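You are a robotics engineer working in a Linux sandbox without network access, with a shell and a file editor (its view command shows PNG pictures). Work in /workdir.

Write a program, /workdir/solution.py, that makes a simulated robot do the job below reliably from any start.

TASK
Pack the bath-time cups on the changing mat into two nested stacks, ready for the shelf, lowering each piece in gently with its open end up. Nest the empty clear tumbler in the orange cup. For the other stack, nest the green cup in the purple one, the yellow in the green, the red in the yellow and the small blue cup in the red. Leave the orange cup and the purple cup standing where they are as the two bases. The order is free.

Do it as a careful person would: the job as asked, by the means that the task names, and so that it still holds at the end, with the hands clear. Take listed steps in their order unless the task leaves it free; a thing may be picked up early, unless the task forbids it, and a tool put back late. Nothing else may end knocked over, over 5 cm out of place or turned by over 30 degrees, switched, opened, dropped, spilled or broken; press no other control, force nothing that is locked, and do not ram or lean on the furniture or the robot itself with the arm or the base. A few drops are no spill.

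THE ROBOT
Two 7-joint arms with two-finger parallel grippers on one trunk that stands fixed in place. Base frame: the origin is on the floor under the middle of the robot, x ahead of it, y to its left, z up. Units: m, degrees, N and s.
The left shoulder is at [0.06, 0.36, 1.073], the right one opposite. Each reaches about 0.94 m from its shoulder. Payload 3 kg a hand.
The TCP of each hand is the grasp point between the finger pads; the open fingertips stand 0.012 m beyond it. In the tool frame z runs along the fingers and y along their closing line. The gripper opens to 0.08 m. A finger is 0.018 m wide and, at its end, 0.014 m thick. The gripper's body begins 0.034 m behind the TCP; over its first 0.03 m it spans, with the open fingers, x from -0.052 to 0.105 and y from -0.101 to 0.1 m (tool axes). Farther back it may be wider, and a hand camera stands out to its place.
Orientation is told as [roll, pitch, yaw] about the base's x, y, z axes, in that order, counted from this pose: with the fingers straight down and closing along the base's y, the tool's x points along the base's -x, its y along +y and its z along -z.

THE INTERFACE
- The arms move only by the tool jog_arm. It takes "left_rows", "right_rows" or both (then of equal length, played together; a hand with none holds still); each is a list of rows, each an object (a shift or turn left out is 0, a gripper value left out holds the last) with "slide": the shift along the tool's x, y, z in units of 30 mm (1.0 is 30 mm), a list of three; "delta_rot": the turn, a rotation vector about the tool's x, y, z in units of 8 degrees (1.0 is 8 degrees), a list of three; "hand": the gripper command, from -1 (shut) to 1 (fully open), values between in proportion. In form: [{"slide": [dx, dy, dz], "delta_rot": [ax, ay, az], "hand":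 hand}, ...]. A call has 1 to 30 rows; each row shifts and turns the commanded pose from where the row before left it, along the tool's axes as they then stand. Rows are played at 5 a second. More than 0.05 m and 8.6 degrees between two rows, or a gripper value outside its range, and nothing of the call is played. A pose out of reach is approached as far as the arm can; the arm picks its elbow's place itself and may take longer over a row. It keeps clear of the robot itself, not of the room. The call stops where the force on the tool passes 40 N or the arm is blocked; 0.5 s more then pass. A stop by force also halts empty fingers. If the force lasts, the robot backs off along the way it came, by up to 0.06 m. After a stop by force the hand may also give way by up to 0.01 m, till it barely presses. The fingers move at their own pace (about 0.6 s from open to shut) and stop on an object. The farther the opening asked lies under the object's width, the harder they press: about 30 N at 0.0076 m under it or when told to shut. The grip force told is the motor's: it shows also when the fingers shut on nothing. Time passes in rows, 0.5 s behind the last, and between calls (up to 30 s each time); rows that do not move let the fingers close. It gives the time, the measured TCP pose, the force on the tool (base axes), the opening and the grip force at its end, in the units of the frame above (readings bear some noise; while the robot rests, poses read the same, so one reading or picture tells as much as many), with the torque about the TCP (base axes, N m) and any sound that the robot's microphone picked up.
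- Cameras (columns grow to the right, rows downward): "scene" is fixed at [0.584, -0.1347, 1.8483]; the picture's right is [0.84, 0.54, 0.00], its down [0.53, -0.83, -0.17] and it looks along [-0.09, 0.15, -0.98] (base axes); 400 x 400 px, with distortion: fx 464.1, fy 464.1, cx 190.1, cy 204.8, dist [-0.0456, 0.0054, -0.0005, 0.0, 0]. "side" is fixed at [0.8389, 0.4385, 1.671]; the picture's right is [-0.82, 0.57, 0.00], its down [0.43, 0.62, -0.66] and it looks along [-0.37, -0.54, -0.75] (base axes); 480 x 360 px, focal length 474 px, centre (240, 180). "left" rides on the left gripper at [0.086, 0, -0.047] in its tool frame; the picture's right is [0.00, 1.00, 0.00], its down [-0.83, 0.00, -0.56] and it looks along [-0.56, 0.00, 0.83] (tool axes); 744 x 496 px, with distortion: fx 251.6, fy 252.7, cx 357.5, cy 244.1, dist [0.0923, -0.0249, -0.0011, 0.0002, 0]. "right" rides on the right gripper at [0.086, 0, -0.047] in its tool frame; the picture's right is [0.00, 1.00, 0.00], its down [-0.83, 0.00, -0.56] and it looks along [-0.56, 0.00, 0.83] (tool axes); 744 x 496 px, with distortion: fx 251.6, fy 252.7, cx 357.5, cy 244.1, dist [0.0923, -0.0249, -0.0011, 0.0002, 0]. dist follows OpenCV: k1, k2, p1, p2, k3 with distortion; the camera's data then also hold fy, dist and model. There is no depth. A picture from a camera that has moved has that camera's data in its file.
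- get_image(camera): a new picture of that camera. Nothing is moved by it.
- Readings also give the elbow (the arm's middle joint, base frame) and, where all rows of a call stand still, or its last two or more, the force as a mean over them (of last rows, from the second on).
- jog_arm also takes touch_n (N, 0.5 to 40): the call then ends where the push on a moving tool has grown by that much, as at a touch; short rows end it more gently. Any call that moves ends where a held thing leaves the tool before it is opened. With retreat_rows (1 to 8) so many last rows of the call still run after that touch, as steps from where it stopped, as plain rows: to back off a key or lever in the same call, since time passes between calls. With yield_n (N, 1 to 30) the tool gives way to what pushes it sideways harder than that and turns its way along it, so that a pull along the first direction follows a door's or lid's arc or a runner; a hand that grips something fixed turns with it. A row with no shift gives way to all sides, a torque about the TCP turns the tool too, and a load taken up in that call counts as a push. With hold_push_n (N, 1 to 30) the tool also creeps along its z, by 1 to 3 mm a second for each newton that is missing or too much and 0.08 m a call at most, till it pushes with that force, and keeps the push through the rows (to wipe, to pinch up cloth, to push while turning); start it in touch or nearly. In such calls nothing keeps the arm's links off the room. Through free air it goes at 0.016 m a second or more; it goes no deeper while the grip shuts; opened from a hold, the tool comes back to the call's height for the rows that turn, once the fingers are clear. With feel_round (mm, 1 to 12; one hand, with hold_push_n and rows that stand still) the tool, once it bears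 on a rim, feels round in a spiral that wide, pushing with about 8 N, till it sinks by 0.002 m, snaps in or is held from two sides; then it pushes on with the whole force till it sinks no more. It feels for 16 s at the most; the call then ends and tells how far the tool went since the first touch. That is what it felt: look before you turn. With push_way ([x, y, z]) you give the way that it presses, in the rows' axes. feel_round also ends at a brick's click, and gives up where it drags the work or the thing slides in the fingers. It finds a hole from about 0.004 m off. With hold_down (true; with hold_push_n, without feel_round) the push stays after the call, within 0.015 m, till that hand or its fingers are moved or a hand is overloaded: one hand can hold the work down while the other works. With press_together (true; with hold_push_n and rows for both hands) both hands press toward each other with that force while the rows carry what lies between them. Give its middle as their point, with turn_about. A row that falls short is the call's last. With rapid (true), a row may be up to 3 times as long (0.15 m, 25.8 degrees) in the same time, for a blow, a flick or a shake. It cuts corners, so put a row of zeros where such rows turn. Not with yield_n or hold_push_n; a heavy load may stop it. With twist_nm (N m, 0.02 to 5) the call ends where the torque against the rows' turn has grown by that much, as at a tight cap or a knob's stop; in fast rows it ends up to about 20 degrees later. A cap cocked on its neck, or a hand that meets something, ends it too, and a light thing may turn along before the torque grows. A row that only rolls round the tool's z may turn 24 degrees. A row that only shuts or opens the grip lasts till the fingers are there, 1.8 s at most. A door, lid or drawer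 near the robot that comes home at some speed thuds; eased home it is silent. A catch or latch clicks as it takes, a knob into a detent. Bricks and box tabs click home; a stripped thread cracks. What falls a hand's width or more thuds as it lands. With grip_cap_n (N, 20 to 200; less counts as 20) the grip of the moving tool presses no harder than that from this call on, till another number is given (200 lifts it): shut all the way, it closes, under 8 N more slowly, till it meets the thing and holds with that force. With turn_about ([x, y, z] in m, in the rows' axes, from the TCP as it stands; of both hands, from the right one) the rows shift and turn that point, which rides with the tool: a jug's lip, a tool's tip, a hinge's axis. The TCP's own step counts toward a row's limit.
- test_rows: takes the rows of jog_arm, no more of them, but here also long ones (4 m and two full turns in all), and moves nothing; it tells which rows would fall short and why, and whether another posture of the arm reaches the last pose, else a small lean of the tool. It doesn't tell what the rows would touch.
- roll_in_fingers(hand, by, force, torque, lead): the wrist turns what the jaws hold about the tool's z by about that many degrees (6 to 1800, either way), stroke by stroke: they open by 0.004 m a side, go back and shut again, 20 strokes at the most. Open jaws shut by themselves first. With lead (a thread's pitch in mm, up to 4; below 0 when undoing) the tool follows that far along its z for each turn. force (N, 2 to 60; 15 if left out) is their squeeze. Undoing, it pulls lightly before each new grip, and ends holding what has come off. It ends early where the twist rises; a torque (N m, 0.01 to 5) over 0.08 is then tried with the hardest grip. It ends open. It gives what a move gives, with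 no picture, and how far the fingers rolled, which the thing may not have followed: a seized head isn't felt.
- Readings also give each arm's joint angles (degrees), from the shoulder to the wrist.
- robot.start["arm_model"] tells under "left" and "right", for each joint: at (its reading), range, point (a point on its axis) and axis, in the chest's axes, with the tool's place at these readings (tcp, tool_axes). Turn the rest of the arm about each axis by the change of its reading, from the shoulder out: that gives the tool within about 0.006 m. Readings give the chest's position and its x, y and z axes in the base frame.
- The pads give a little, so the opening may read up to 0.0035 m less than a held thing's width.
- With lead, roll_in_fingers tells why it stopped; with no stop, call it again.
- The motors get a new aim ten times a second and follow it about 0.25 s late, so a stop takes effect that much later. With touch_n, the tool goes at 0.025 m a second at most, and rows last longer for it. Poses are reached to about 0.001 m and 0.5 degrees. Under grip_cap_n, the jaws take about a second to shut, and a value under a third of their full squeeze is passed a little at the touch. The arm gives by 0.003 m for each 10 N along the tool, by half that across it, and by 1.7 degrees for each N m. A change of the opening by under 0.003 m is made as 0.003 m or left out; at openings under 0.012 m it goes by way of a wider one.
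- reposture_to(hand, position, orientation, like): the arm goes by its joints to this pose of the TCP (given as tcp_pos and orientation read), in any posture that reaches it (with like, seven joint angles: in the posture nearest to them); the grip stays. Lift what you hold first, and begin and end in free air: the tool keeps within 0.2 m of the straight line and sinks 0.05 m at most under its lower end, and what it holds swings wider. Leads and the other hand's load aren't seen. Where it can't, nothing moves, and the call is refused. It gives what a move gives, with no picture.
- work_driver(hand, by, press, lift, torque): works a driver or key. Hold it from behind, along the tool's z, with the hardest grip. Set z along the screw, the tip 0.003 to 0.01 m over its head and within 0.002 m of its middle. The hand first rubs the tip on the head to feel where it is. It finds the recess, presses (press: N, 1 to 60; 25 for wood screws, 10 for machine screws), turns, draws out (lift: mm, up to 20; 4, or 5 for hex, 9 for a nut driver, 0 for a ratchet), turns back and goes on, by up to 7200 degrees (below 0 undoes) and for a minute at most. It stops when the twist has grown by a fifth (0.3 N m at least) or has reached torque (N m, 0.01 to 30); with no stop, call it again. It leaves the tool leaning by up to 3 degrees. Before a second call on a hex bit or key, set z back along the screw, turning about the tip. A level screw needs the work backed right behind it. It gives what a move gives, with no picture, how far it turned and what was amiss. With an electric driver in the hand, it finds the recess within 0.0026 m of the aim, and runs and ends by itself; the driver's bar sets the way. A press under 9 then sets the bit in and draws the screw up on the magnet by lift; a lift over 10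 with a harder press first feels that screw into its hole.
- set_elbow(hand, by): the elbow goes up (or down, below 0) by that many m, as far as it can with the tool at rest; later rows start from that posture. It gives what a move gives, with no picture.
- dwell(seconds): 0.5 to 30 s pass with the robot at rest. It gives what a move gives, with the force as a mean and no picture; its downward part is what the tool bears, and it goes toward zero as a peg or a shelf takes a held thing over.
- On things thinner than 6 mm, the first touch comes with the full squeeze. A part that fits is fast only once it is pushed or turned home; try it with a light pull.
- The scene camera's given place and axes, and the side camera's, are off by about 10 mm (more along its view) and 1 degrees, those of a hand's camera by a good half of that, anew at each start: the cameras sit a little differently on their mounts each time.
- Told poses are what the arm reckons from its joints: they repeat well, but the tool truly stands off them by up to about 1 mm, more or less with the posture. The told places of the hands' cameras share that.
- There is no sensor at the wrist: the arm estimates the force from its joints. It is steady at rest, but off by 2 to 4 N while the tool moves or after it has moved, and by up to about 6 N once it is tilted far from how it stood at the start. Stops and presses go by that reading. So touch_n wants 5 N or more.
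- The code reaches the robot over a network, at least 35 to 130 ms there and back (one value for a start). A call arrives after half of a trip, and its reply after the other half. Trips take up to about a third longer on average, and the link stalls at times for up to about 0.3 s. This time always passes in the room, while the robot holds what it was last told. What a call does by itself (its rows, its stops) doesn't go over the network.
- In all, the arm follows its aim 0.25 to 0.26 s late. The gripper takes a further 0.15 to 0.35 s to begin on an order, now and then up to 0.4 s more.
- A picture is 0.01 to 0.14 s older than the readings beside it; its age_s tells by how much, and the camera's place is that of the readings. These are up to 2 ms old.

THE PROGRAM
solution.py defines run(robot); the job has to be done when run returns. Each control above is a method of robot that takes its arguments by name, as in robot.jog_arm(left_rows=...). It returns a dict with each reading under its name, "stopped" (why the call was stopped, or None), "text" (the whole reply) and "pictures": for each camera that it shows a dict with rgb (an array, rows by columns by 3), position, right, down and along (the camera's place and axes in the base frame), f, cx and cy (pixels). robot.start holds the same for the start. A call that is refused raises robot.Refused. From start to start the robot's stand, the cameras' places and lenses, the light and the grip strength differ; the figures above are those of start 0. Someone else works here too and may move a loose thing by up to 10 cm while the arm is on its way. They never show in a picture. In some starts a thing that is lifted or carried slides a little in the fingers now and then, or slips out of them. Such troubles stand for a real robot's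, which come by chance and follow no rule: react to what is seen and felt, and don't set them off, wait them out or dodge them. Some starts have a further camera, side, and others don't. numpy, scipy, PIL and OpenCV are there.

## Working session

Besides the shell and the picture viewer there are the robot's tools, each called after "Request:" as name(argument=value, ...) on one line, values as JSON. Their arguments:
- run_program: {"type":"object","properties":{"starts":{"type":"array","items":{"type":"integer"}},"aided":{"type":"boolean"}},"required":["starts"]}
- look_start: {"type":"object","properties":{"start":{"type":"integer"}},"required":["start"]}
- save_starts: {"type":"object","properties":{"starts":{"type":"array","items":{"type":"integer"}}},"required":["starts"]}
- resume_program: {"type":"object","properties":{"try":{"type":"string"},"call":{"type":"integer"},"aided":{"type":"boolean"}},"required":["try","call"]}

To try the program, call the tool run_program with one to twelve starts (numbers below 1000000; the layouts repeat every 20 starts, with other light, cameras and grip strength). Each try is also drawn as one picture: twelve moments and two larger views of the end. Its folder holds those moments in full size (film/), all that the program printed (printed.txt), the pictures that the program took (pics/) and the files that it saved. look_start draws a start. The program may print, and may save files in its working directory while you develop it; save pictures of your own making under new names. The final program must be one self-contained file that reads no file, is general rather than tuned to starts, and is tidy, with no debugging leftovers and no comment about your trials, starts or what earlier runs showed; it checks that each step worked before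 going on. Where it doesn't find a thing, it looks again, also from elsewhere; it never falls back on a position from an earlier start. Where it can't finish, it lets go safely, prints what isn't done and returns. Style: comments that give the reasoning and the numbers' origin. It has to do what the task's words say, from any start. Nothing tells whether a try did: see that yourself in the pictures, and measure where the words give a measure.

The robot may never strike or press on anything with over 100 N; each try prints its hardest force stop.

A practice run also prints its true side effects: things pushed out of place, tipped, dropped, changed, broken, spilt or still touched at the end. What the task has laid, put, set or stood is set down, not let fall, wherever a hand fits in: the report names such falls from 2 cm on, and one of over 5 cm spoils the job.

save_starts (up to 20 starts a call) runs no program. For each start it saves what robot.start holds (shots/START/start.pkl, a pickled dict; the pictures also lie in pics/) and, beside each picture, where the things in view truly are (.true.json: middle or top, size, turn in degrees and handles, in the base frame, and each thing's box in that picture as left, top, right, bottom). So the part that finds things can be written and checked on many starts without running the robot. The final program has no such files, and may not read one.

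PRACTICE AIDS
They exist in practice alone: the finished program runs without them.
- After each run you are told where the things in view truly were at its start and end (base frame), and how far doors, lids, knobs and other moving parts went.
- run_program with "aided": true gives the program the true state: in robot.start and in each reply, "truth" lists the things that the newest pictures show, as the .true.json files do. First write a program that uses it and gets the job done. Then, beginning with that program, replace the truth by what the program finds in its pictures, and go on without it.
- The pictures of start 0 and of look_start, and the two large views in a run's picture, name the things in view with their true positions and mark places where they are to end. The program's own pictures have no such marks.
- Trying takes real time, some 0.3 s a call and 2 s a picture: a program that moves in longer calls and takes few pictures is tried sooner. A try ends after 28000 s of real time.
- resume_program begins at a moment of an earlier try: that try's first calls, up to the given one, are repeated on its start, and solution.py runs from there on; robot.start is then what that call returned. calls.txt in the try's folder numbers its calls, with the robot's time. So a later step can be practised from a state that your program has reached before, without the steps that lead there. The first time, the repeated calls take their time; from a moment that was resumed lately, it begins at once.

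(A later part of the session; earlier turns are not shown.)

```bash
cd /workdir && cat p2_vision.py
```

```text
def unit(vectors):
    return vectors / (np.linalg.norm(vectors, axis=-1, keepdims=True) + 1e-12)


def turned(vectors, rotation_vector):
    return Rotation.from_rotvec(rotation_vector).apply(vectors)


class Piece:
    """A cup or the tumbler: the middle of its foot, and its axis from foot to rim."""

    def __init__(self, name, foot, axis=UP):
        self.name = name
        self.foot = np.array(foot, float)
        self.axis = unit(np.array(axis, float))
        self.foot_radius, self.rim_radius, self.height = SHAPES[name]

    @classmethod
    def resting(cls, name, spot, lean, azimuth):
        """The piece leaning toward an azimuth, its middle over a spot and its lowest point level with it."""
        axis = Rotation.from_euler("yz", [lean, azimuth], degrees=True).apply(UP)
        piece = cls(name, np.zeros(3), axis)
        return piece.shifted(spot - piece.underside)

    @property
    def rim(self):
        return self.foot + self.height * self.axis

    @property
    def middle(self):
        return self.foot + self.height / 2 * self.axis

    @property
    def underside(self):
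        """The point under its middle that is level with its lowest one."""
        return np.r_[self.middle[:2], self.surface()[:, 2].min()]

    @property
    def lean(self):
        """Degrees off upright."""
        return np.degrees(np.arccos(np.clip(self.axis[2], -1, 1)))

    def shifted(self, shift):
        return Piece(self.name, self.foot + shift, self.axis)

    def carried(self, place, axes):
        """The piece as seen from outside the frame that it is given in."""
        return Piece(self.name, place + axes @ self.foot, axes @ self.axis)

    @property
    def frame(self):
        """Two directions across the piece and its axis, as rows."""
        across = unit(np.cross(self.axis, [1, 0, 0] if abs(self.axis[0]) < 0.8 else [0, 1, 0]))
        return np.array([across, np.cross(self.axis, across), self.axis])

    def surface(self):
        """Rings of points round the piece, from foot to rim."""
        angles = np.arange(16) * np.pi / 8
        ring = np.c_[np.cos(angles), np.sin(angles)] @ self.frame[:2]
        return np.vstack(np.linspace(self.foot + self.foot_radius * ring, self.rim + self.rim_radius * ring, 4))

    def distance(self, points):
        """Distance of points from the piece taken as solid; below 0 inside it."""
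        along = (points - self.foot) @ self.axis
        off_axis = np.linalg.norm(points - self.foot - along[..., None] * self.axis, axis=-1)
        side = off_axis - np.interp(along, [0, self.height], [self.foot_radius, self.rim_radius])
        end = np.maximum(-along, along - self.height)
        return np.where((side > 0) & (end > 0), np.hypot(side, end), np.maximum(side, end))


def colour_labels(balanced):
    """Index into CUPS for each pixel, -1 where it has no cup's colour."""
    hue, saturation, value = cv2.split(cv2.cvtColor(balanced, cv2.COLOR_RGB2HSV))
    hue = (hue + 30) % 360 - 30
    # In shade the warm colours drift toward red, so their borders follow the brightness.
    # They lie midway between the hues measured on the red, orange and yellow cups.
    red_end = np.interp(value, [0.15, 0.35, 0.5, 1.0], [5, 9.5, 12, 14])
    orange_end = np.interp(value, [0.07, 0.17, 0.35, 0.6, 1.0], [11, 17, 26, 29, 35])
    # The mat's shadows are brownish, so dark and warm colours need more saturation to count;
    # bright ones need less, for sheen pales the cups' walls.
    warm = saturation > np.interp(value, [0.2, 0.45, 0.75], [0.55, 0.42, 0.27])
    cool = saturation > np.interp(value, [0.3, 0.65], [0.25, 0.13])
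    regions = {
        "red": warm & (hue > -15) & (hue < red_end),
        "orange": warm & (hue >= red_end) & (hue < orange_end),
        "yellow": warm & (hue >= orange_end) & (hue < 62),
        "green": cool & (hue > 85) & (hue < 160),
        "blue": cool & (hue > 190) & (hue < 240),
        "purple": cool & (hue > 252) & (hue < 315),
    }
    labels = np.full(hue.shape, -1, np.int8)
    for name, region in regions.items():
        labels[region & (value > 0.05)] = CUPS.index(name)
    return labels


def finger_points(gap):
    """Corners of the two fingers in tool axes: 14 mm thick at the tip, 26 mm at the root."""
    return np.array([[[x, side * (gap / 2 + depth * thick), z]
                      for z, thick in ((0.012, 0.014), (-0.004, 0.015), (-0.02, 0.022), (-0.034, 0.026))
                      for x in (-0.01, 0.0, 0.01) for depth in (0, 0.5, 1)] for side in (-1, 1)])


class View:
    """One picture with its camera. For a hand's camera, tool is (place, axes, opening)."""

    def __init__(self, picture, mount=np.zeros(6), tool=None):
        self.told_position = np.array(picture["position"], float)
        self.told_axes = np.array([picture["right"], picture["down"], picture["along"]], float)
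        self.focal = np.array([picture["f"], picture.get("fy", picture["f"])], float)
        self.centre = np.array([picture["cx"], picture["cy"]], float)
        self.dist = np.array(picture.get("dist", np.zeros(5)), float)
        self.tool = tool
        self.set_mount(mount)

        # The mat is the largest bright, pale thing in view: it serves as white.
        smooth = cv2.GaussianBlur(np.asarray(picture["rgb"], np.float32), (0, 0), 0.8)
        coarse = smooth[::4, ::4].reshape(-1, 3)
        brightness = coarse.max(1)
        pale = coarse.min(1) >= 0.7 * brightness
        if pale.sum() < 50:
            pale[:] = True
        white = np.median(coarse[pale & (brightness >= np.percentile(brightness[pale], 60))], axis=0)
        self.image = (smooth / np.maximum(white, 1)).astype(np.float32)
        self.labels = colour_labels(self.image)

        self.clear = np.ones(self.labels.shape, np.float32)
        if tool is not None:
            place, axes, gap = tool
            palm = np.array([[x, y, -0.033] for x in (-0.03, 0.0) for y in np.linspace(-0.1, 0.1, 9)])
            for part in (*finger_points(gap), palm):
                pixels = self.project(part @ axes.T + place)
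                cv2.fillConvexPoly(self.clear, cv2.convexHull(pixels.astype(np.int32)), 0)
        self.clear = cv2.erode(self.clear, np.ones((9, 9)), borderValue=0)

    def set_mount(self, mount):
        """mount: how the camera truly sits, as a shift and a turn in its told axes."""
        self.position = self.told_position + mount[:3] @ self.told_axes
        self.axes = Rotation.from_rotvec(mount[3:]).as_matrix().T @ self.told_axes

    def project(self, points):
        """Pixels of points; those far outside the field come out far outside the picture."""
        local = (points - self.position) @ self.axes.T
        depth = np.maximum(local[..., 2], 1e-4)
        x, y = local[..., 0] / depth, local[..., 1] / depth
        k1, k2, p1, p2, k3 = self.dist
        # The lens polynomial folds back beyond the picture's corners (r = 1.8).
        r2 = np.minimum(x * x + y * y, 3.3)
        gain = 1 + r2 * (k1 + r2 * (k2 + r2 * k3))
        bent = np.stack([x * gain + p2 * r2, y * gain + p1 * r2], -1)
        bent += 2 * np.clip(p2 * x + p1 * y, -0.01, 0.01)[..., None] * np.stack([x, y], -1)
        return np.clip(bent * self.focal + self.centre, -5000, 5000)

    def rays(self, pixels):
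        matrix = np.array([[self.focal[0], 0, self.centre[0]], [0, self.focal[1], self.centre[1]], [0, 0, 1]])
        flat = cv2.undistortPoints(np.asarray(pixels, float).reshape(-1, 1, 2), matrix, self.dist)[:, 0]
        return unit(np.c_[flat, np.ones(len(flat))] @ self.axes)

    def doubt(self, point):
        """How far off a level place is if a pixel and 1 mm of height are: far off in a grazing view."""
        sight_line = point - self.position
        level, drop = np.linalg.norm(sight_line[:2]), max(-sight_line[2], 0.01)
        return ((level ** 2 + drop ** 2) / self.focal[0] + 0.001 * level) / drop

    @staticmethod
    def sample(image, pixels):
        """Values of an image at an array (rows, columns, 2) of pixels; 0 outside it."""
        return cv2.remap(image, pixels.astype(np.float32), None, cv2.INTER_LINEAR)

    @cached_property
    def edges(self):
        """Direction of edges as a doubled angle, of length 0 in grain and 1 on any clear edge.

        Counting faint and strong edges alike lets the tumbler's stand up to those behind it.
        """
        logged = np.log(self.image + 0.1)
        dx, dy = cv2.Sobel(logged, -1, 1, 0), cv2.Sobel(logged, -1, 0, 1)
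        xx, yy, xy = (dx * dx).sum(2), (dy * dy).sum(2), (dx * dy).sum(2)
        grain = np.median((xx + yy)[self.image[..., 1] >= np.median(self.image[..., 1])])
        return (np.dstack([xx - yy, 2 * xy]) / (xx + yy + 3 * grain + 1e-4)[..., None]).astype(np.float32)


def outline(view, piece, shifts=np.zeros((1, 3)), count=48):
    """The lines of a piece as a view sees it, for each of several shifts of the piece.

    Returns points, their pixels, outward normals in the picture, and which points show.
    An opaque cup shows its silhouette; the tumbler shows its whole rim and foot as well.
    """
    frame, feet = piece.frame, piece.foot + shifts
    eye = (view.position - feet) @ frame.T
    taper = (piece.rim_radius - piece.foot_radius) / piece.height
    bearing = np.arctan2(eye[:, 1], eye[:, 0])[:, None]
    # The wall faces the eye within this angle of the eye's bearing, and grazes there.
    cosine = ((piece.foot_radius + taper * eye[:, 2]) / (np.hypot(eye[:, 0], eye[:, 1]) + 1e-9))[:, None]
    graze = np.arccos(np.clip(cosine, -1, 1))

    ring = (np.arange(count) + 0.5) * 2 * np.pi / count - np.pi
    steps = int(count * piece.height / (2 * np.pi * piece.rim_radius))
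    line = (np.arange(steps) + 0.5) / steps
    ones = np.ones((len(feet), 1))
    angle = bearing + np.hstack([ones * ring, ones * ring[::2], graze + 0 * line, -graze + 0 * line])
    level = np.r_[np.ones(count), np.zeros(count // 2), line, line] * piece.height
    on_wall = np.arange(len(level)) >= count + count // 2
    facing = np.abs(angle - bearing) < graze
    cap_facing = np.where(level > 0, eye[:, 2:] > piece.height, eye[:, 2:] < 0)
    shows = np.where(on_wall, np.abs(cosine) < 1, (facing != cap_facing) | (piece.name == "tumbler"))

    radial = np.stack([np.cos(angle), np.sin(angle), 0 * angle], -1) @ frame
    points = (feet[:, None] + level[:, None] * piece.axis
              + (piece.foot_radius + taper * level)[:, None] * radial)
    tangents = np.where(on_wall[:, None], piece.axis + taper * radial, np.cross(piece.axis, radial))
    pixels = view.project(points)
    normals = unit(view.project(points + 1e-4 * tangents) - pixels)[..., ::-1] * [1, -1]
    outward = pixels - view.project(piece.middle + shifts)[:, None]
    normals *= np.where((normals * outward).sum(-1) < 0, -1, 1)[..., None]
    return points, pixels, normals, shows & (view.sample(view.clear, pixels) > 0.99)


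def unhidden(view, points, others):
    """Which points the camera sees past the other pieces (marched in 4 mm steps)."""
    march = points[:, None] + unit(view.position - points)[:, None] * np.arange(0, 0.2, 0.004)[:, None]
    seen = np.ones(len(points), bool)
    for other in others:
        seen &= other.distance(march).min(1) > 0.0015
    return seen


def find_borders(view, region, pixels, normals, reach):
    """Where a region (0 to 1) ends along each outward normal, within reach pixels.

    Returns the border's pixels, set on the steepest change of colour, and which were found.
    """
    offsets = np.arange(-reach - 4, reach + 4.1, 0.5)
    lines = pixels[:, None] + normals[:, None] * offsets[:, None]
    inside = view.sample(region, lines)
    step_shape = np.r_[np.ones(6), 0, -np.ones(6)][None] / 6
    step = cv2.filter2D(inside, -1, step_shape) * (np.abs(offsets) <= reach)
    best = np.argmax(np.minimum(step, 0.8) - 0.01 * np.abs(offsets) + 0.1 * step, axis=1)
    slope = np.linalg.norm(np.gradient(view.sample(view.image, lines), axis=1), axis=2)
    weight = slope * (np.abs(offsets - offsets[best, None]) <= 3)
    weight = np.maximum(weight - 0.5 * weight.max(1, keepdims=True), 0) + 1e-12
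    # The lens's blur lets the bright mat eat about half a pixel into what is darker.
    borders = pixels + normals * ((weight * offsets).sum(1) / weight.sum(1) + 0.55)[:, None]
    return borders, step[np.arange(len(best)), best] > 0.6


def match_cup(view, cup, others, reach):
    """Pairs the cup's expected outline with its colour's border in the picture.

    Returns the paired points, border pixels and normals, and how many points should show.
    """
    points, pixels, normals, shows = (part[0] for part in outline(view, cup))
    shows = shows & unhidden(view, points, others)
    region = (view.labels == CUPS.index(cup.name)).astype(np.float32)
    borders, found = find_borders(view, region, pixels, normals, reach)
    keep = shows & found & (view.sample(view.clear, borders[None])[0] > 0.99)
    return points[keep], borders[keep], normals[keep], shows.sum()


def misfit(view, points, borders, normals):
    return ((view.project(points) - borders) * normals).sum(1)


def fit_cups(views, cups, others=(), freedom=3):
    """Fits one cup, or a stack as one body, to its outlines in some views.

    freedom: 2 slides it, 3 also lifts it, 5 also leans it.
    Returns the cups, the share of their outlines that the pictures confirm, and that count.
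    """
    # A border confirms the outline within 1.5 px, or within 2 mm where that is more.
    tolerance = np.clip(min(0.002 * view.focal[0] / np.linalg.norm(cups[-1].middle - view.position)
                            for view in views), 1.5, 6)
    for reach in (14, 7, max(3, round(tolerance))):
        matches = [(view, *match_cup(view, cup, [*others, *(c for c in cups if c is not cup)], reach))
                   for view in views for cup in cups]
        pairs = [match[:4] for match in matches if len(match[1])]
        if sum(len(pair[1]) for pair in pairs) < 8:
            return cups, 0.0, 0
        pivot, across = cups[-1].middle, cups[-1].frame[:2]

        def moved(change, points):
            change = np.r_[change, np.zeros(5 - freedom)]
            return turned(points - pivot, change[3:] @ across) + pivot + change[:3]

        def residuals(change):
            # The weak pull to the last pose (1 px for 10 mm or 10 degrees) steadies short arcs.
            return np.concatenate([misfit(view, moved(change, points), *border) for view, points, *border in pairs]
                                  + [change / [0.01, 0.01, 0.01, 0.17, 0.17][:freedom]])

        result = least_squares(residuals, np.zeros(freedom), loss="cauchy", f_scale=reach / 4,
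                               x_scale=[0.001, 0.001, 0.001, 0.03, 0.03][:freedom], max_nfev=12)
        ends = [moved(result.x, np.array([cup.foot, cup.rim])) for cup in cups]
        cups = [Piece(cup.name, foot, rim - foot) for cup, (foot, rim) in zip(cups, ends)]
    confirmed = int((np.abs(result.fun[:-freedom]) < tolerance).sum())
    return cups, confirmed / sum(match[4] for match in matches), confirmed
```

```bash
cd /workdir && cat p3_search.py p4_arm.py
```

```text
def patches(view, name):
    """Direction and distance (from its apparent size) of each patch of a cup's colour."""
    region = cv2.morphologyEx((view.labels == CUPS.index(name)).astype(np.uint8), cv2.MORPH_OPEN, np.ones((3, 3)))
    contours = cv2.findContours(region, cv2.RETR_EXTERNAL, cv2.CHAIN_APPROX_NONE)[0]
    for contour in sorted(contours, key=cv2.contourArea, reverse=True)[:5]:
        if cv2.contourArea(contour) > 80:
            rays = view.rays(contour[:, 0])
            direction = unit(rays.mean(0))
            yield direction, SHAPES[name][1] / np.linalg.norm(np.cross(rays, direction), axis=1).mean()


def locate_cups(views):
    """The largest group of cups that stand near each other at one height, roughly placed.

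    Bottles, labels and wood share the cups' colours, but not their outlines and company.
    """
    seen = []
    for view in views:
        for name in CUPS:
            for direction, distance in patches(view, name):
                guess = Piece(name, view.position + direction * distance - UP * SHAPES[name][2] / 2)
                (cup,), share, _ = fit_cups([view], [guess])
                if share > 0.7 and np.linalg.norm(cup.middle - view.position) < 1.5:
                    seen.append(cup)
    groups = [[cup for cup in seen if np.linalg.norm((cup.foot - seed.foot) * [1, 1, 7]) < 0.35] for seed in seen]
    return max(groups, key=lambda group: len({cup.name for cup in group}) + 0.1 * len(group), default=[])


def sight(view, stack, others, freedom):
    """Finds an upright cup or stack in a view: where it was, or else at a patch of its top's colour.

    Returns its cups, or None where the view doesn't show them well enough.
    """
    # The dark clefts between nested cups hide a part of their outlines.
    needed = 0.65 if len(stack) == 1 else 0.5
    cups, share, count = fit_cups([view], stack, others, freedom)
    if share > needed and count >= 20:
        return cups
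    top, finds = stack[-1], []
    for direction, distance in patches(view, top.name):
        along = (top.middle[2] - view.position[2]) / min(direction[2], -1e-3)
        if 0.5 < along / distance < 1.6:
            shift = view.position + along * direction - top.middle
            cups, share, count = fit_cups([view], [cup.shifted(shift) for cup in stack], others, freedom)
            if share > needed + 0.1 and count >= 25 and np.linalg.norm(shift) < 0.4:
                finds.append((count, cups))
    return max(finds, key=lambda find: find[0])[1] if finds else None


def pad_borders(view, reach):
    """Pairs the tips and backs of the black finger pads with their borders in the picture."""
    place, axes, gap = view.tool
    # On the pads' front faces (tool x = 9 mm); the figures are measured from the hand's pictures.
    tips = [[0.009, gap / 2 + y, 0.0102, 0, 0, 1] for y in np.linspace(0.002, 0.0065, 6)]
    backs = [[0.009, gap / 2 + 0.0096, z, 0, 1, 0] for z in np.linspace(-0.002, 0.009, 6)]
    marks = np.array(tips + backs).reshape(-1, 2, 3)
    marks = np.vstack([marks, marks * [1, -1, 1]]) @ axes.T
    points, outward = place + marks[:, 0], marks[:, 1]
    pixels = view.project(points)
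    normals = unit(view.project(points + 1e-4 * np.cross(outward, axes[:, 0])) - pixels)[:, ::-1] * [1, -1]
    normals *= np.sign(((view.project(points + 1e-4 * outward) - pixels) * normals).sum(1))[:, None]
    borders, found = find_borders(view, (view.image.max(2) < 0.36).astype(np.float32), pixels, normals, reach)
    return points[found], borders[found], normals[found]


def calibrate(views, stacks):
    """Finds how a hand's camera truly sits, from several views of the roughly known cups.

    Returns the mount and how much higher the cups stand than thought, such that all views
    agree on each cup's place; or None where too few cups show.
    """
    sightings = []
    for view in views:
        for index, stack in enumerate(stacks):
            others = [cup for other in stacks if other is not stack for cup in other]
            cups = sight(view, stack, others, 3) or []
            for known, cup in zip(stack, cups):
                points, borders, normals, _ = match_cup(view, cup, others + [c for c in cups if c is not cup], 3)
                shift = cup.foot - known.foot
                sightings.append((view, index, shift, points - shift, borders, normals))
    if len(sightings) < 8 or len({view for view, *_ in sightings}) < 3:
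        return None
    shifts = [[shift[:2] for _, seen, shift, *_ in sightings if seen == index] for index in range(len(stacks))]
    state = np.r_[np.zeros(6), np.median([shift[2] for _, _, shift, *_ in sightings]),
                  np.ravel([np.median(some, axis=0) if some else (0, 0) for some in shifts])]

    def residuals(state, pads):
        for view in views:
            view.set_mount(state[:6])
        # Neighbouring points err alike, so the mount's tolerance (5 mm, 0.6 degrees) counts thrice.
        return np.concatenate([misfit(view, points + np.r_[state[7:].reshape(-1, 2)[index], state[6]], borders, normals)
                               for view, index, _, points, borders, normals in sightings]
                              + [misfit(view, *match) for view, match in pads]
                              + [state[:3] / 0.005, state[3:6] / 0.01] * 3)

    # The cups alone bring the camera near enough for the pads to be found; those then tie it to the fingers.
    for reach, spread in ((0, 5), (0, 1), (14, 1), (5, 0.7)):
        pads = [(view, pad_borders(view, reach)) for view in views if reach]
        state = least_squares(residuals, state, args=(pads,), loss="cauchy", f_scale=spread,
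                              x_scale=0.001, max_nfev=15).x
        remaining = np.median(np.abs(residuals(state, pads)))
    return (state[:6], state[6]) if remaining < 1.5 else None


def grid(radius, step):
    """Level shifts that fill a circle."""
    line = np.arange(-int(radius / step), int(radius / step) + 1) * step
    shifts = np.stack(np.meshgrid(line, line, [0.0]), -1).reshape(-1, 3)
    return shifts[np.linalg.norm(shifts, axis=1) <= radius]


def find_cup(views, name, centre, others):
    """A cup in any pose over the mat, from the views of a survey; None if they don't show it."""
    spots = centre + grid(0.35, 0.008) + np.arange(0.02, 0.11, 0.01)[:, None, None] * UP
    votes = 0
    for view in views:
        # Taking off the wider mean favours patches of a cup's size over the wood around the mat.
        region = (view.labels == CUPS.index(name)).astype(np.float32)
        blobs = cv2.GaussianBlur(region, (0, 0), 12) - cv2.GaussianBlur(region, (0, 0), 30)
        votes = votes + view.sample(blobs, view.project(spots))
    for _ in range(3):
        spot = spots.reshape(-1, 3)[votes.argmax()]
        votes[np.linalg.norm((spots - spot) * LEVEL, axis=2) < 0.06] = -1
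        poses = [(0, 0), (180, 0)] + [(lean, azimuth) for lean in (45, 85) for azimuth in range(0, 360, 45)]
        guesses = [Piece.resting(name, spot, *pose) for pose in poses]
        fits = [fit_cups(views, [guess.shifted(spot - guess.middle)], others, 5) for guess in guesses]
        (cup,), share, count = max(fits, key=lambda fit: fit[1] * fit[2])
        if share > 0.65 and count >= 50:
            return cup
    return None


def tumbler_scorer(views, cups, blur):
    """A function that tells how well edges run along the tumbler's lines (up to 1), for each shift of it."""
    fields = []
    for view in views:
        # The cups' own rims and walls are rubbed out, lest they pass for the tumbler's.
        field = view.edges.copy()
        for cup in cups:
            _, pixels, _, shows = outline(view, cup, count=160)
            for pixel in pixels[0, shows[0] | (np.arange(shows.size) < 160)].astype(int).tolist():
                cv2.circle(field, pixel, 5, 0, -1)
        # Taking off the wider mean leaves thin lines, and drops the mat's broad shading.
        fields.append(cv2.GaussianBlur(field, (0, 0), blur) - cv2.GaussianBlur(field, (0, 0), 9))

    def scores(tumbler, shifts):
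        total = shown = whole = 0
        for view, field in zip(views, fields):
            _, pixels, normals, shows = outline(view, tumbler, shifts, 24 if len(shifts) > 1000 else 48)
            along = view.sample(field, pixels)
            nx, ny = normals[..., 0], normals[..., 1]
            # Points of a foreshortened line crowd together and count for less.
            weight = np.minimum(np.linalg.norm(np.gradient(pixels, axis=1), axis=2), 6)
            total = total + ((along[..., 0] * (nx * nx - ny * ny) + along[..., 1] * 2 * nx * ny) * shows * weight).sum(1)
            shown, whole = shown + (shows * weight).sum(1), whole + weight.sum(1)
        # Counting most of the outline at least keeps a short arc on a chance edge from scoring high.
        return total / np.maximum(shown, 0.6 * whole)

    return scores


def find_tumbler(views, guess, radius, cups):
    """The place within radius of a guess where the tumbler's lines show best, and its score."""
    coarse, fine = tumbler_scorer(views, cups, 2.5), tumbler_scorer(views, cups, 1.5)
    shifts = grid(radius, 0.004 if radius > 0.03 else 0.002)
    scores = np.concatenate([coarse(guess, part) for part in np.array_split(shifts, len(shifts) // 2500 + 1)])
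    for cup in cups if guess.lean < FALLEN else []:
        # It stands in a cup that is wide enough, or else clear of it.
        apart = np.linalg.norm((guess.foot + shifts - cup.foot)[:, :2], axis=1)
        scores[(apart < cup.rim_radius + 0.02) & (apart > 2 * (cup.foot_radius - guess.foot_radius))] = -1
    finds = []
    for _ in range(4):
        near = shifts[scores.argmax()] + grid(0.005, 0.0005)
        scores[np.linalg.norm(shifts - near.mean(0), axis=1) < 0.012] = -1
        near_scores = fine(guess, near)
        finds.append((Piece(guess.name, guess.foot + near[near_scores.argmax()], guess.axis), near_scores.max()))
    return max(finds, key=lambda find: find[1])


def find_fallen_tumbler(views, centre, cups):
    """The tumbler lying on the mat, propped on a cup or upside down, and its score."""
    coarse, fine = tumbler_scorer(views, cups, 3.5), tumbler_scorer(views, cups, 1.5)
    shifts, starts = grid(0.3, 0.008), []
    for lean, azimuth in [(180, 0)] + [(lean, azimuth) for lean in (60, 87, 110) for azimuth in range(0, 360, 15)]:
        scores = coarse(Piece.resting("tumbler", centre, lean, azimuth), shifts)
        starts.append((scores.max(), [*shifts[scores.argmax(), :2], lean, azimuth]))

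    def posed(state):
        return Piece.resting("tumbler", centre + np.r_[state[:2], 0], *state[2:])

    finds = []
    for _, state in sorted(starts)[-8:]:
        for scorer, size in ((coarse, 2), (fine, 1)):
            simplex = state + size * np.vstack([np.zeros(4), np.diag([0.002, 0.002, 5, 4])])
            result = minimize(lambda state: -scorer(posed(state), np.zeros((1, 3)))[0], state, method="Nelder-Mead",
                              options={"initial_simplex": simplex, "maxfev": 100})
            state = result.x
        finds.append((posed(state), -result.fun))
    return max(finds, key=lambda find: find[1])


def find_held_tumbler(view, guess, cups):
    """The tumbler in the fingers: it can only slide or swing square to their closing line."""
    place, axes, _ = view.tool
    scorer = tumbler_scorer([view], cups, 2)
    shifts = grid(0.015, 0.001) @ axes.T[[0, 2, 1]]
    # Its weight may swing it as far as plumb.
    widest, finds = 14 + guess.lean, []
    for swing in np.linspace(-widest, widest, 2 * int(widest / 2) + 1):
        turn = np.radians(swing) * axes[:, 1]
        swung = Piece(guess.name, place + turned(guess.foot - place, turn), turned(guess.axis, turn))
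        # Its faint lines leave some doubt, so a slide has to show: 10 mm cost 0.03, the widest swing 0.07.
        scores = scorer(swung, shifts) - 3 * np.linalg.norm(shifts, axis=1) - 0.07 * abs(swing) / widest
        finds.append((swung.shifted(shifts[scores.argmax()]), scores.max()))
    return max(finds, key=lambda find: find[1])[0]


class Mat:
    """The changing mat: a level floor between two raised sides."""

    # Distance from its middle line, and the rise there (measured from its end's silhouette).
    # Beyond its edges stand bottles and taps, which count as a wall.
    PROFILE = ([0.0, 0.15, 0.222, 0.28, 0.3], [0.0, 0.0, 0.076, 0.076, 0.2])

    def __init__(self, floor):
        self.floor = floor
        self.middle = np.zeros(3)
        self.across = np.zeros(3)

    def find_sides(self, views, cups):
        """Finds the two long edges, 0.5 m apart, where the white mat ends against darker things."""
        feet = np.array([cup.foot for cup in cups])
        centre = np.r_[feet[:, :2].mean(0), self.floor]
        offsets = np.arange(-0.15, 0.151, 0.005)
        # The blue channel tells the mat best from wood and tiles.
        blues = [np.log(view.image[..., 2] + 0.05) for view in views]
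        best = -np.inf
        for angle in np.radians(np.arange(0, 180, 2)):
            across = np.array([np.cos(angle), np.sin(angle), 0])
            line = centre + 0.065 * UP + np.arange(-0.3, 0.301, 0.02)[:, None] * np.cross(UP, across)
            # The cups stand on the level part.
            score = -1e3 * (np.abs(((feet - centre) @ across)[:, None] - offsets).max(0) > 0.16)
            for side in (-1, 1):
                for view, blue in zip(views, blues):
                    inner, outer = (view.project(line + (offsets + side * half)[:, None, None] * across)
                                    for half in (0.238, 0.262))
                    shown = view.sample(view.clear, inner) * view.sample(view.clear, outer)
                    score += (shown * np.tanh(3 * (view.sample(blue, inner) - view.sample(blue, outer)))).sum(1)
            if score.max() > best:
                best, self.across = score.max(), across
                self.middle = centre + offsets[score.argmax()] * across

    def distance(self, points):
        """Height of points over the mat, taken square to its 45 degree slopes."""
        rise = np.interp(np.abs((points - self.middle) @ self.across), *self.PROFILE)
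        return (points[..., 2] - self.floor - rise) * np.where(rise > 0, 0.7, 1)


def box_faces(x, y, z, step):
    """Points on the faces of a box, at most a step apart."""
    lines = [np.linspace(low, high, int(np.ceil((high - low) / step)) + 1) for low, high in (x, y, z)]
    points = np.stack(np.meshgrid(*lines, indexing="ij"), -1)
    on_face = np.ones(points.shape[:3], bool)
    on_face[1:-1, 1:-1, 1:-1] = False
    return points[on_face]


# The hand without its fingers, in tool axes, from its given span and its pictures:
# palm, plug at its back, camera, the camera's stalk, wrist.
HAND = np.vstack([box_faces((-0.028, 0.028), (-0.102, 0.102), (-0.094, -0.034), 0.015),
                  box_faces((-0.053, -0.028), (-0.018, 0.018), (-0.08, -0.034), 0.012),
                  box_faces((0.075, 0.105), (-0.016, 0.016), (-0.075, -0.034), 0.012),
                  box_faces((0.03, 0.075), (-0.008, 0.008), (-0.09, -0.06), 0.016),
                  box_faces((-0.05, 0.05), (-0.05, 0.05), (-0.26, -0.1), 0.035)])


def tool_axes(orientation):
    """The tool's axes as columns, from roll, pitch and yaw as the robot tells them."""
    return Rotation.from_euler("xyz", orientation, degrees=True).as_matrix() @ np.diag([-1.0, 1.0, -1.0])


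def wrapped(angle):
    return (angle + 180) % 360 - 180


class Stance:
    """A pose of the hand with its closing line level.

    The fingers lean by tilt from straight down, toward the heading; the camera rides behind.
    """

    def __init__(self, place, heading, tilt):
        self.place, self.heading, self.tilt = np.array(place, float), heading, tilt
        self.axes = tool_axes([0, -tilt, heading])

    def shifted(self, shift):
        return Stance(self.place + shift, self.heading, self.tilt)

    def backed(self, distance):
        """Drawn back along the fingers."""
        return self.shifted(-distance * self.axes[:, 2])

    def at_height(self, height):
        return self.shifted((height - self.place[2]) * UP)

    def to_base(self, points):
        return points @ self.axes.T + self.place

    @property
    def tip_depth(self):
        """How far the fingertips' lowest corner (tool x 9 mm, z 12 mm) lies under the TCP."""
        return np.abs(self.axes[2]) @ [0.009, 0, 0.012]


class Arm:
    """One arm with its gripper and camera."""

    def __init__(self, robot, side):
        self.robot, self.side, self.reading = robot, side, robot.start
        self.shoulder = np.add(robot.start["chest position"], robot.start["arm_model"][side]["point"][1])
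        self.first_place = self.tool[0]
        self.mount = None  # how the camera truly sits, once it is calibrated

    @property
    def tool(self):
        """The TCP's place, the tool's axes and the opening."""
        place, orientation, gap = (self.reading[f"{self.side}_{key}"] for key in ("tcp_pos", "orientation", "finger_gap"))
        return np.array(place), tool_axes(orientation), gap

    @property
    def gap(self):
        return self.tool[2]

    @property
    def stance(self):
        place, axes, _ = self.tool
        return Stance(place, np.degrees(np.arctan2(-axes[0, 1], axes[1, 1])), np.degrees(np.arctan2(-axes[2, 0], -axes[2, 2])))

    def bearing(self, place):
        return np.degrees(np.arctan2(*(place - self.shoulder)[1::-1]))

    def twist(self, stance):
        """How far the hand is turned from facing away from the shoulder."""
        return wrapped(stance.heading - self.bearing(stance.place))

    def strain(self, stance):
        """0 where the arm takes a stance at ease, 1 near its limits.

        By the arm's model the wrist lies 0.207 m behind the TCP and 0.088 m aside, and gets
        0.213 to 0.719 m from the shoulder. A hand twisted much past a right angle brings
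        the forearm low and the wrist near its stops.
        """
        flange = stance.backed(0.207).place - self.shoulder
        along = flange @ stance.axes[:, 2]
        reach = np.hypot(along, np.linalg.norm(flange - along * stance.axes[:, 2]) - 0.088)
        return max((reach - 0.685) / 0.025, (0.27 - reach) / 0.035, (abs(self.twist(stance)) - 85) / 22, 0)

    def between(self, start, goal, step, turn):
        """Stances from start to goal, at most a step and a turn apart, that never wind the wrist round."""
        swing = self.twist(goal) - self.twist(start) + wrapped(self.bearing(goal.place) - self.bearing(start.place))
        tilting = goal.tilt - start.tilt
        count = int(np.ceil(max(np.linalg.norm(goal.place - start.place) / step, np.hypot(swing, tilting) / turn, 1)))
        return [Stance(start.place + share * (goal.place - start.place), start.heading + share * swing,
                       start.tilt + share * tilting) for share in np.arange(1, count + 1) / count]

    def rows(self, way, step, turn):
        """The rows that lead through the stances of a way."""
        place, axes, _ = self.tool
        last, rows = self.stance, []
        for goal in way:
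            for stance in self.between(last, goal, step, turn):
                rotation = Rotation.from_matrix(axes.T @ stance.axes).as_rotvec(degrees=True)
                # A hand that was knocked askew is righted over several rows, within their limit.
                rotation *= min(1, (turn + 1) / (np.linalg.norm(rotation) + 1e-9))
                rows.append({"slide": ((stance.place - place) @ axes / 0.03).tolist(), "delta_rot": (rotation / 8).tolist()})
                place, axes = stance.place, axes @ Rotation.from_rotvec(rotation, degrees=True).as_matrix()
            last = goal
        return rows

    def can_follow(self, way):
        try:
            return "every row is in reach" in self.robot.test_rows(**{f"{self.side}_rows": self.rows(way, 0.2, 45)})["text"]
        except self.robot.Refused:
            return False

    def play(self, rows, **options):
        """Plays rows, 30 to a call; returns why they were stopped, if they were."""
        for first in range(0, len(rows), 30):
            try:
                self.reading = self.robot.jog_arm(**{f"{self.side}_rows": rows[first:first + 30]}, **options)
            except self.robot.Refused as refusal:
                raise Trouble(f"a move was refused: {refusal}") from refusal
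            if self.reading["stopped"]:
                return self.reading["stopped"]
        return None

    def move(self, way, step=0.03):
        """Goes through free air."""
        stopped = self.play(self.rows(way, step, 7))
        if stopped or np.linalg.norm(self.tool[0] - way[-1].place) > 0.008:
            raise Trouble(f"the hand didn't arrive: {stopped or 'out of reach'}")

    def feel_to(self, goal, step=0.004):
        """Goes slowly till it is there or touches something; returns how far it fell short."""
        self.play(self.rows([goal], step, 3), touch_n=TOUCH_N)
        return np.linalg.norm(self.tool[0] - goal.place)

    def draw_in(self):
        """Gets out of the other arm's way: rises to its first height and goes back before its shoulder.

        A wall may stand close beside the robot, so the hand keeps within the shoulders' span
        (or where it began) and feels its way.
        """
        x, y, z = self.first_place
        outward = np.sign(self.shoulder[1])
        rest = [min(x, self.shoulder[0] + 0.3), outward * max(outward * y, abs(self.shoulder[1]) - 0.11), z]
        self.feel_to(self.stance.at_height(z), 0.005)
        self.feel_to(Stance(rest, 0, 0), 0.005)

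    def set_gap(self, gap):
        self.play([{"hand": gap / 0.04 - 1}], grip_cap_n=GRIP_N)

    def look(self):
        picture = self.robot.get_image(camera=self.side)["pictures"][self.side]
        return View(picture, np.zeros(6) if self.mount is None else self.mount, self.tool)
```

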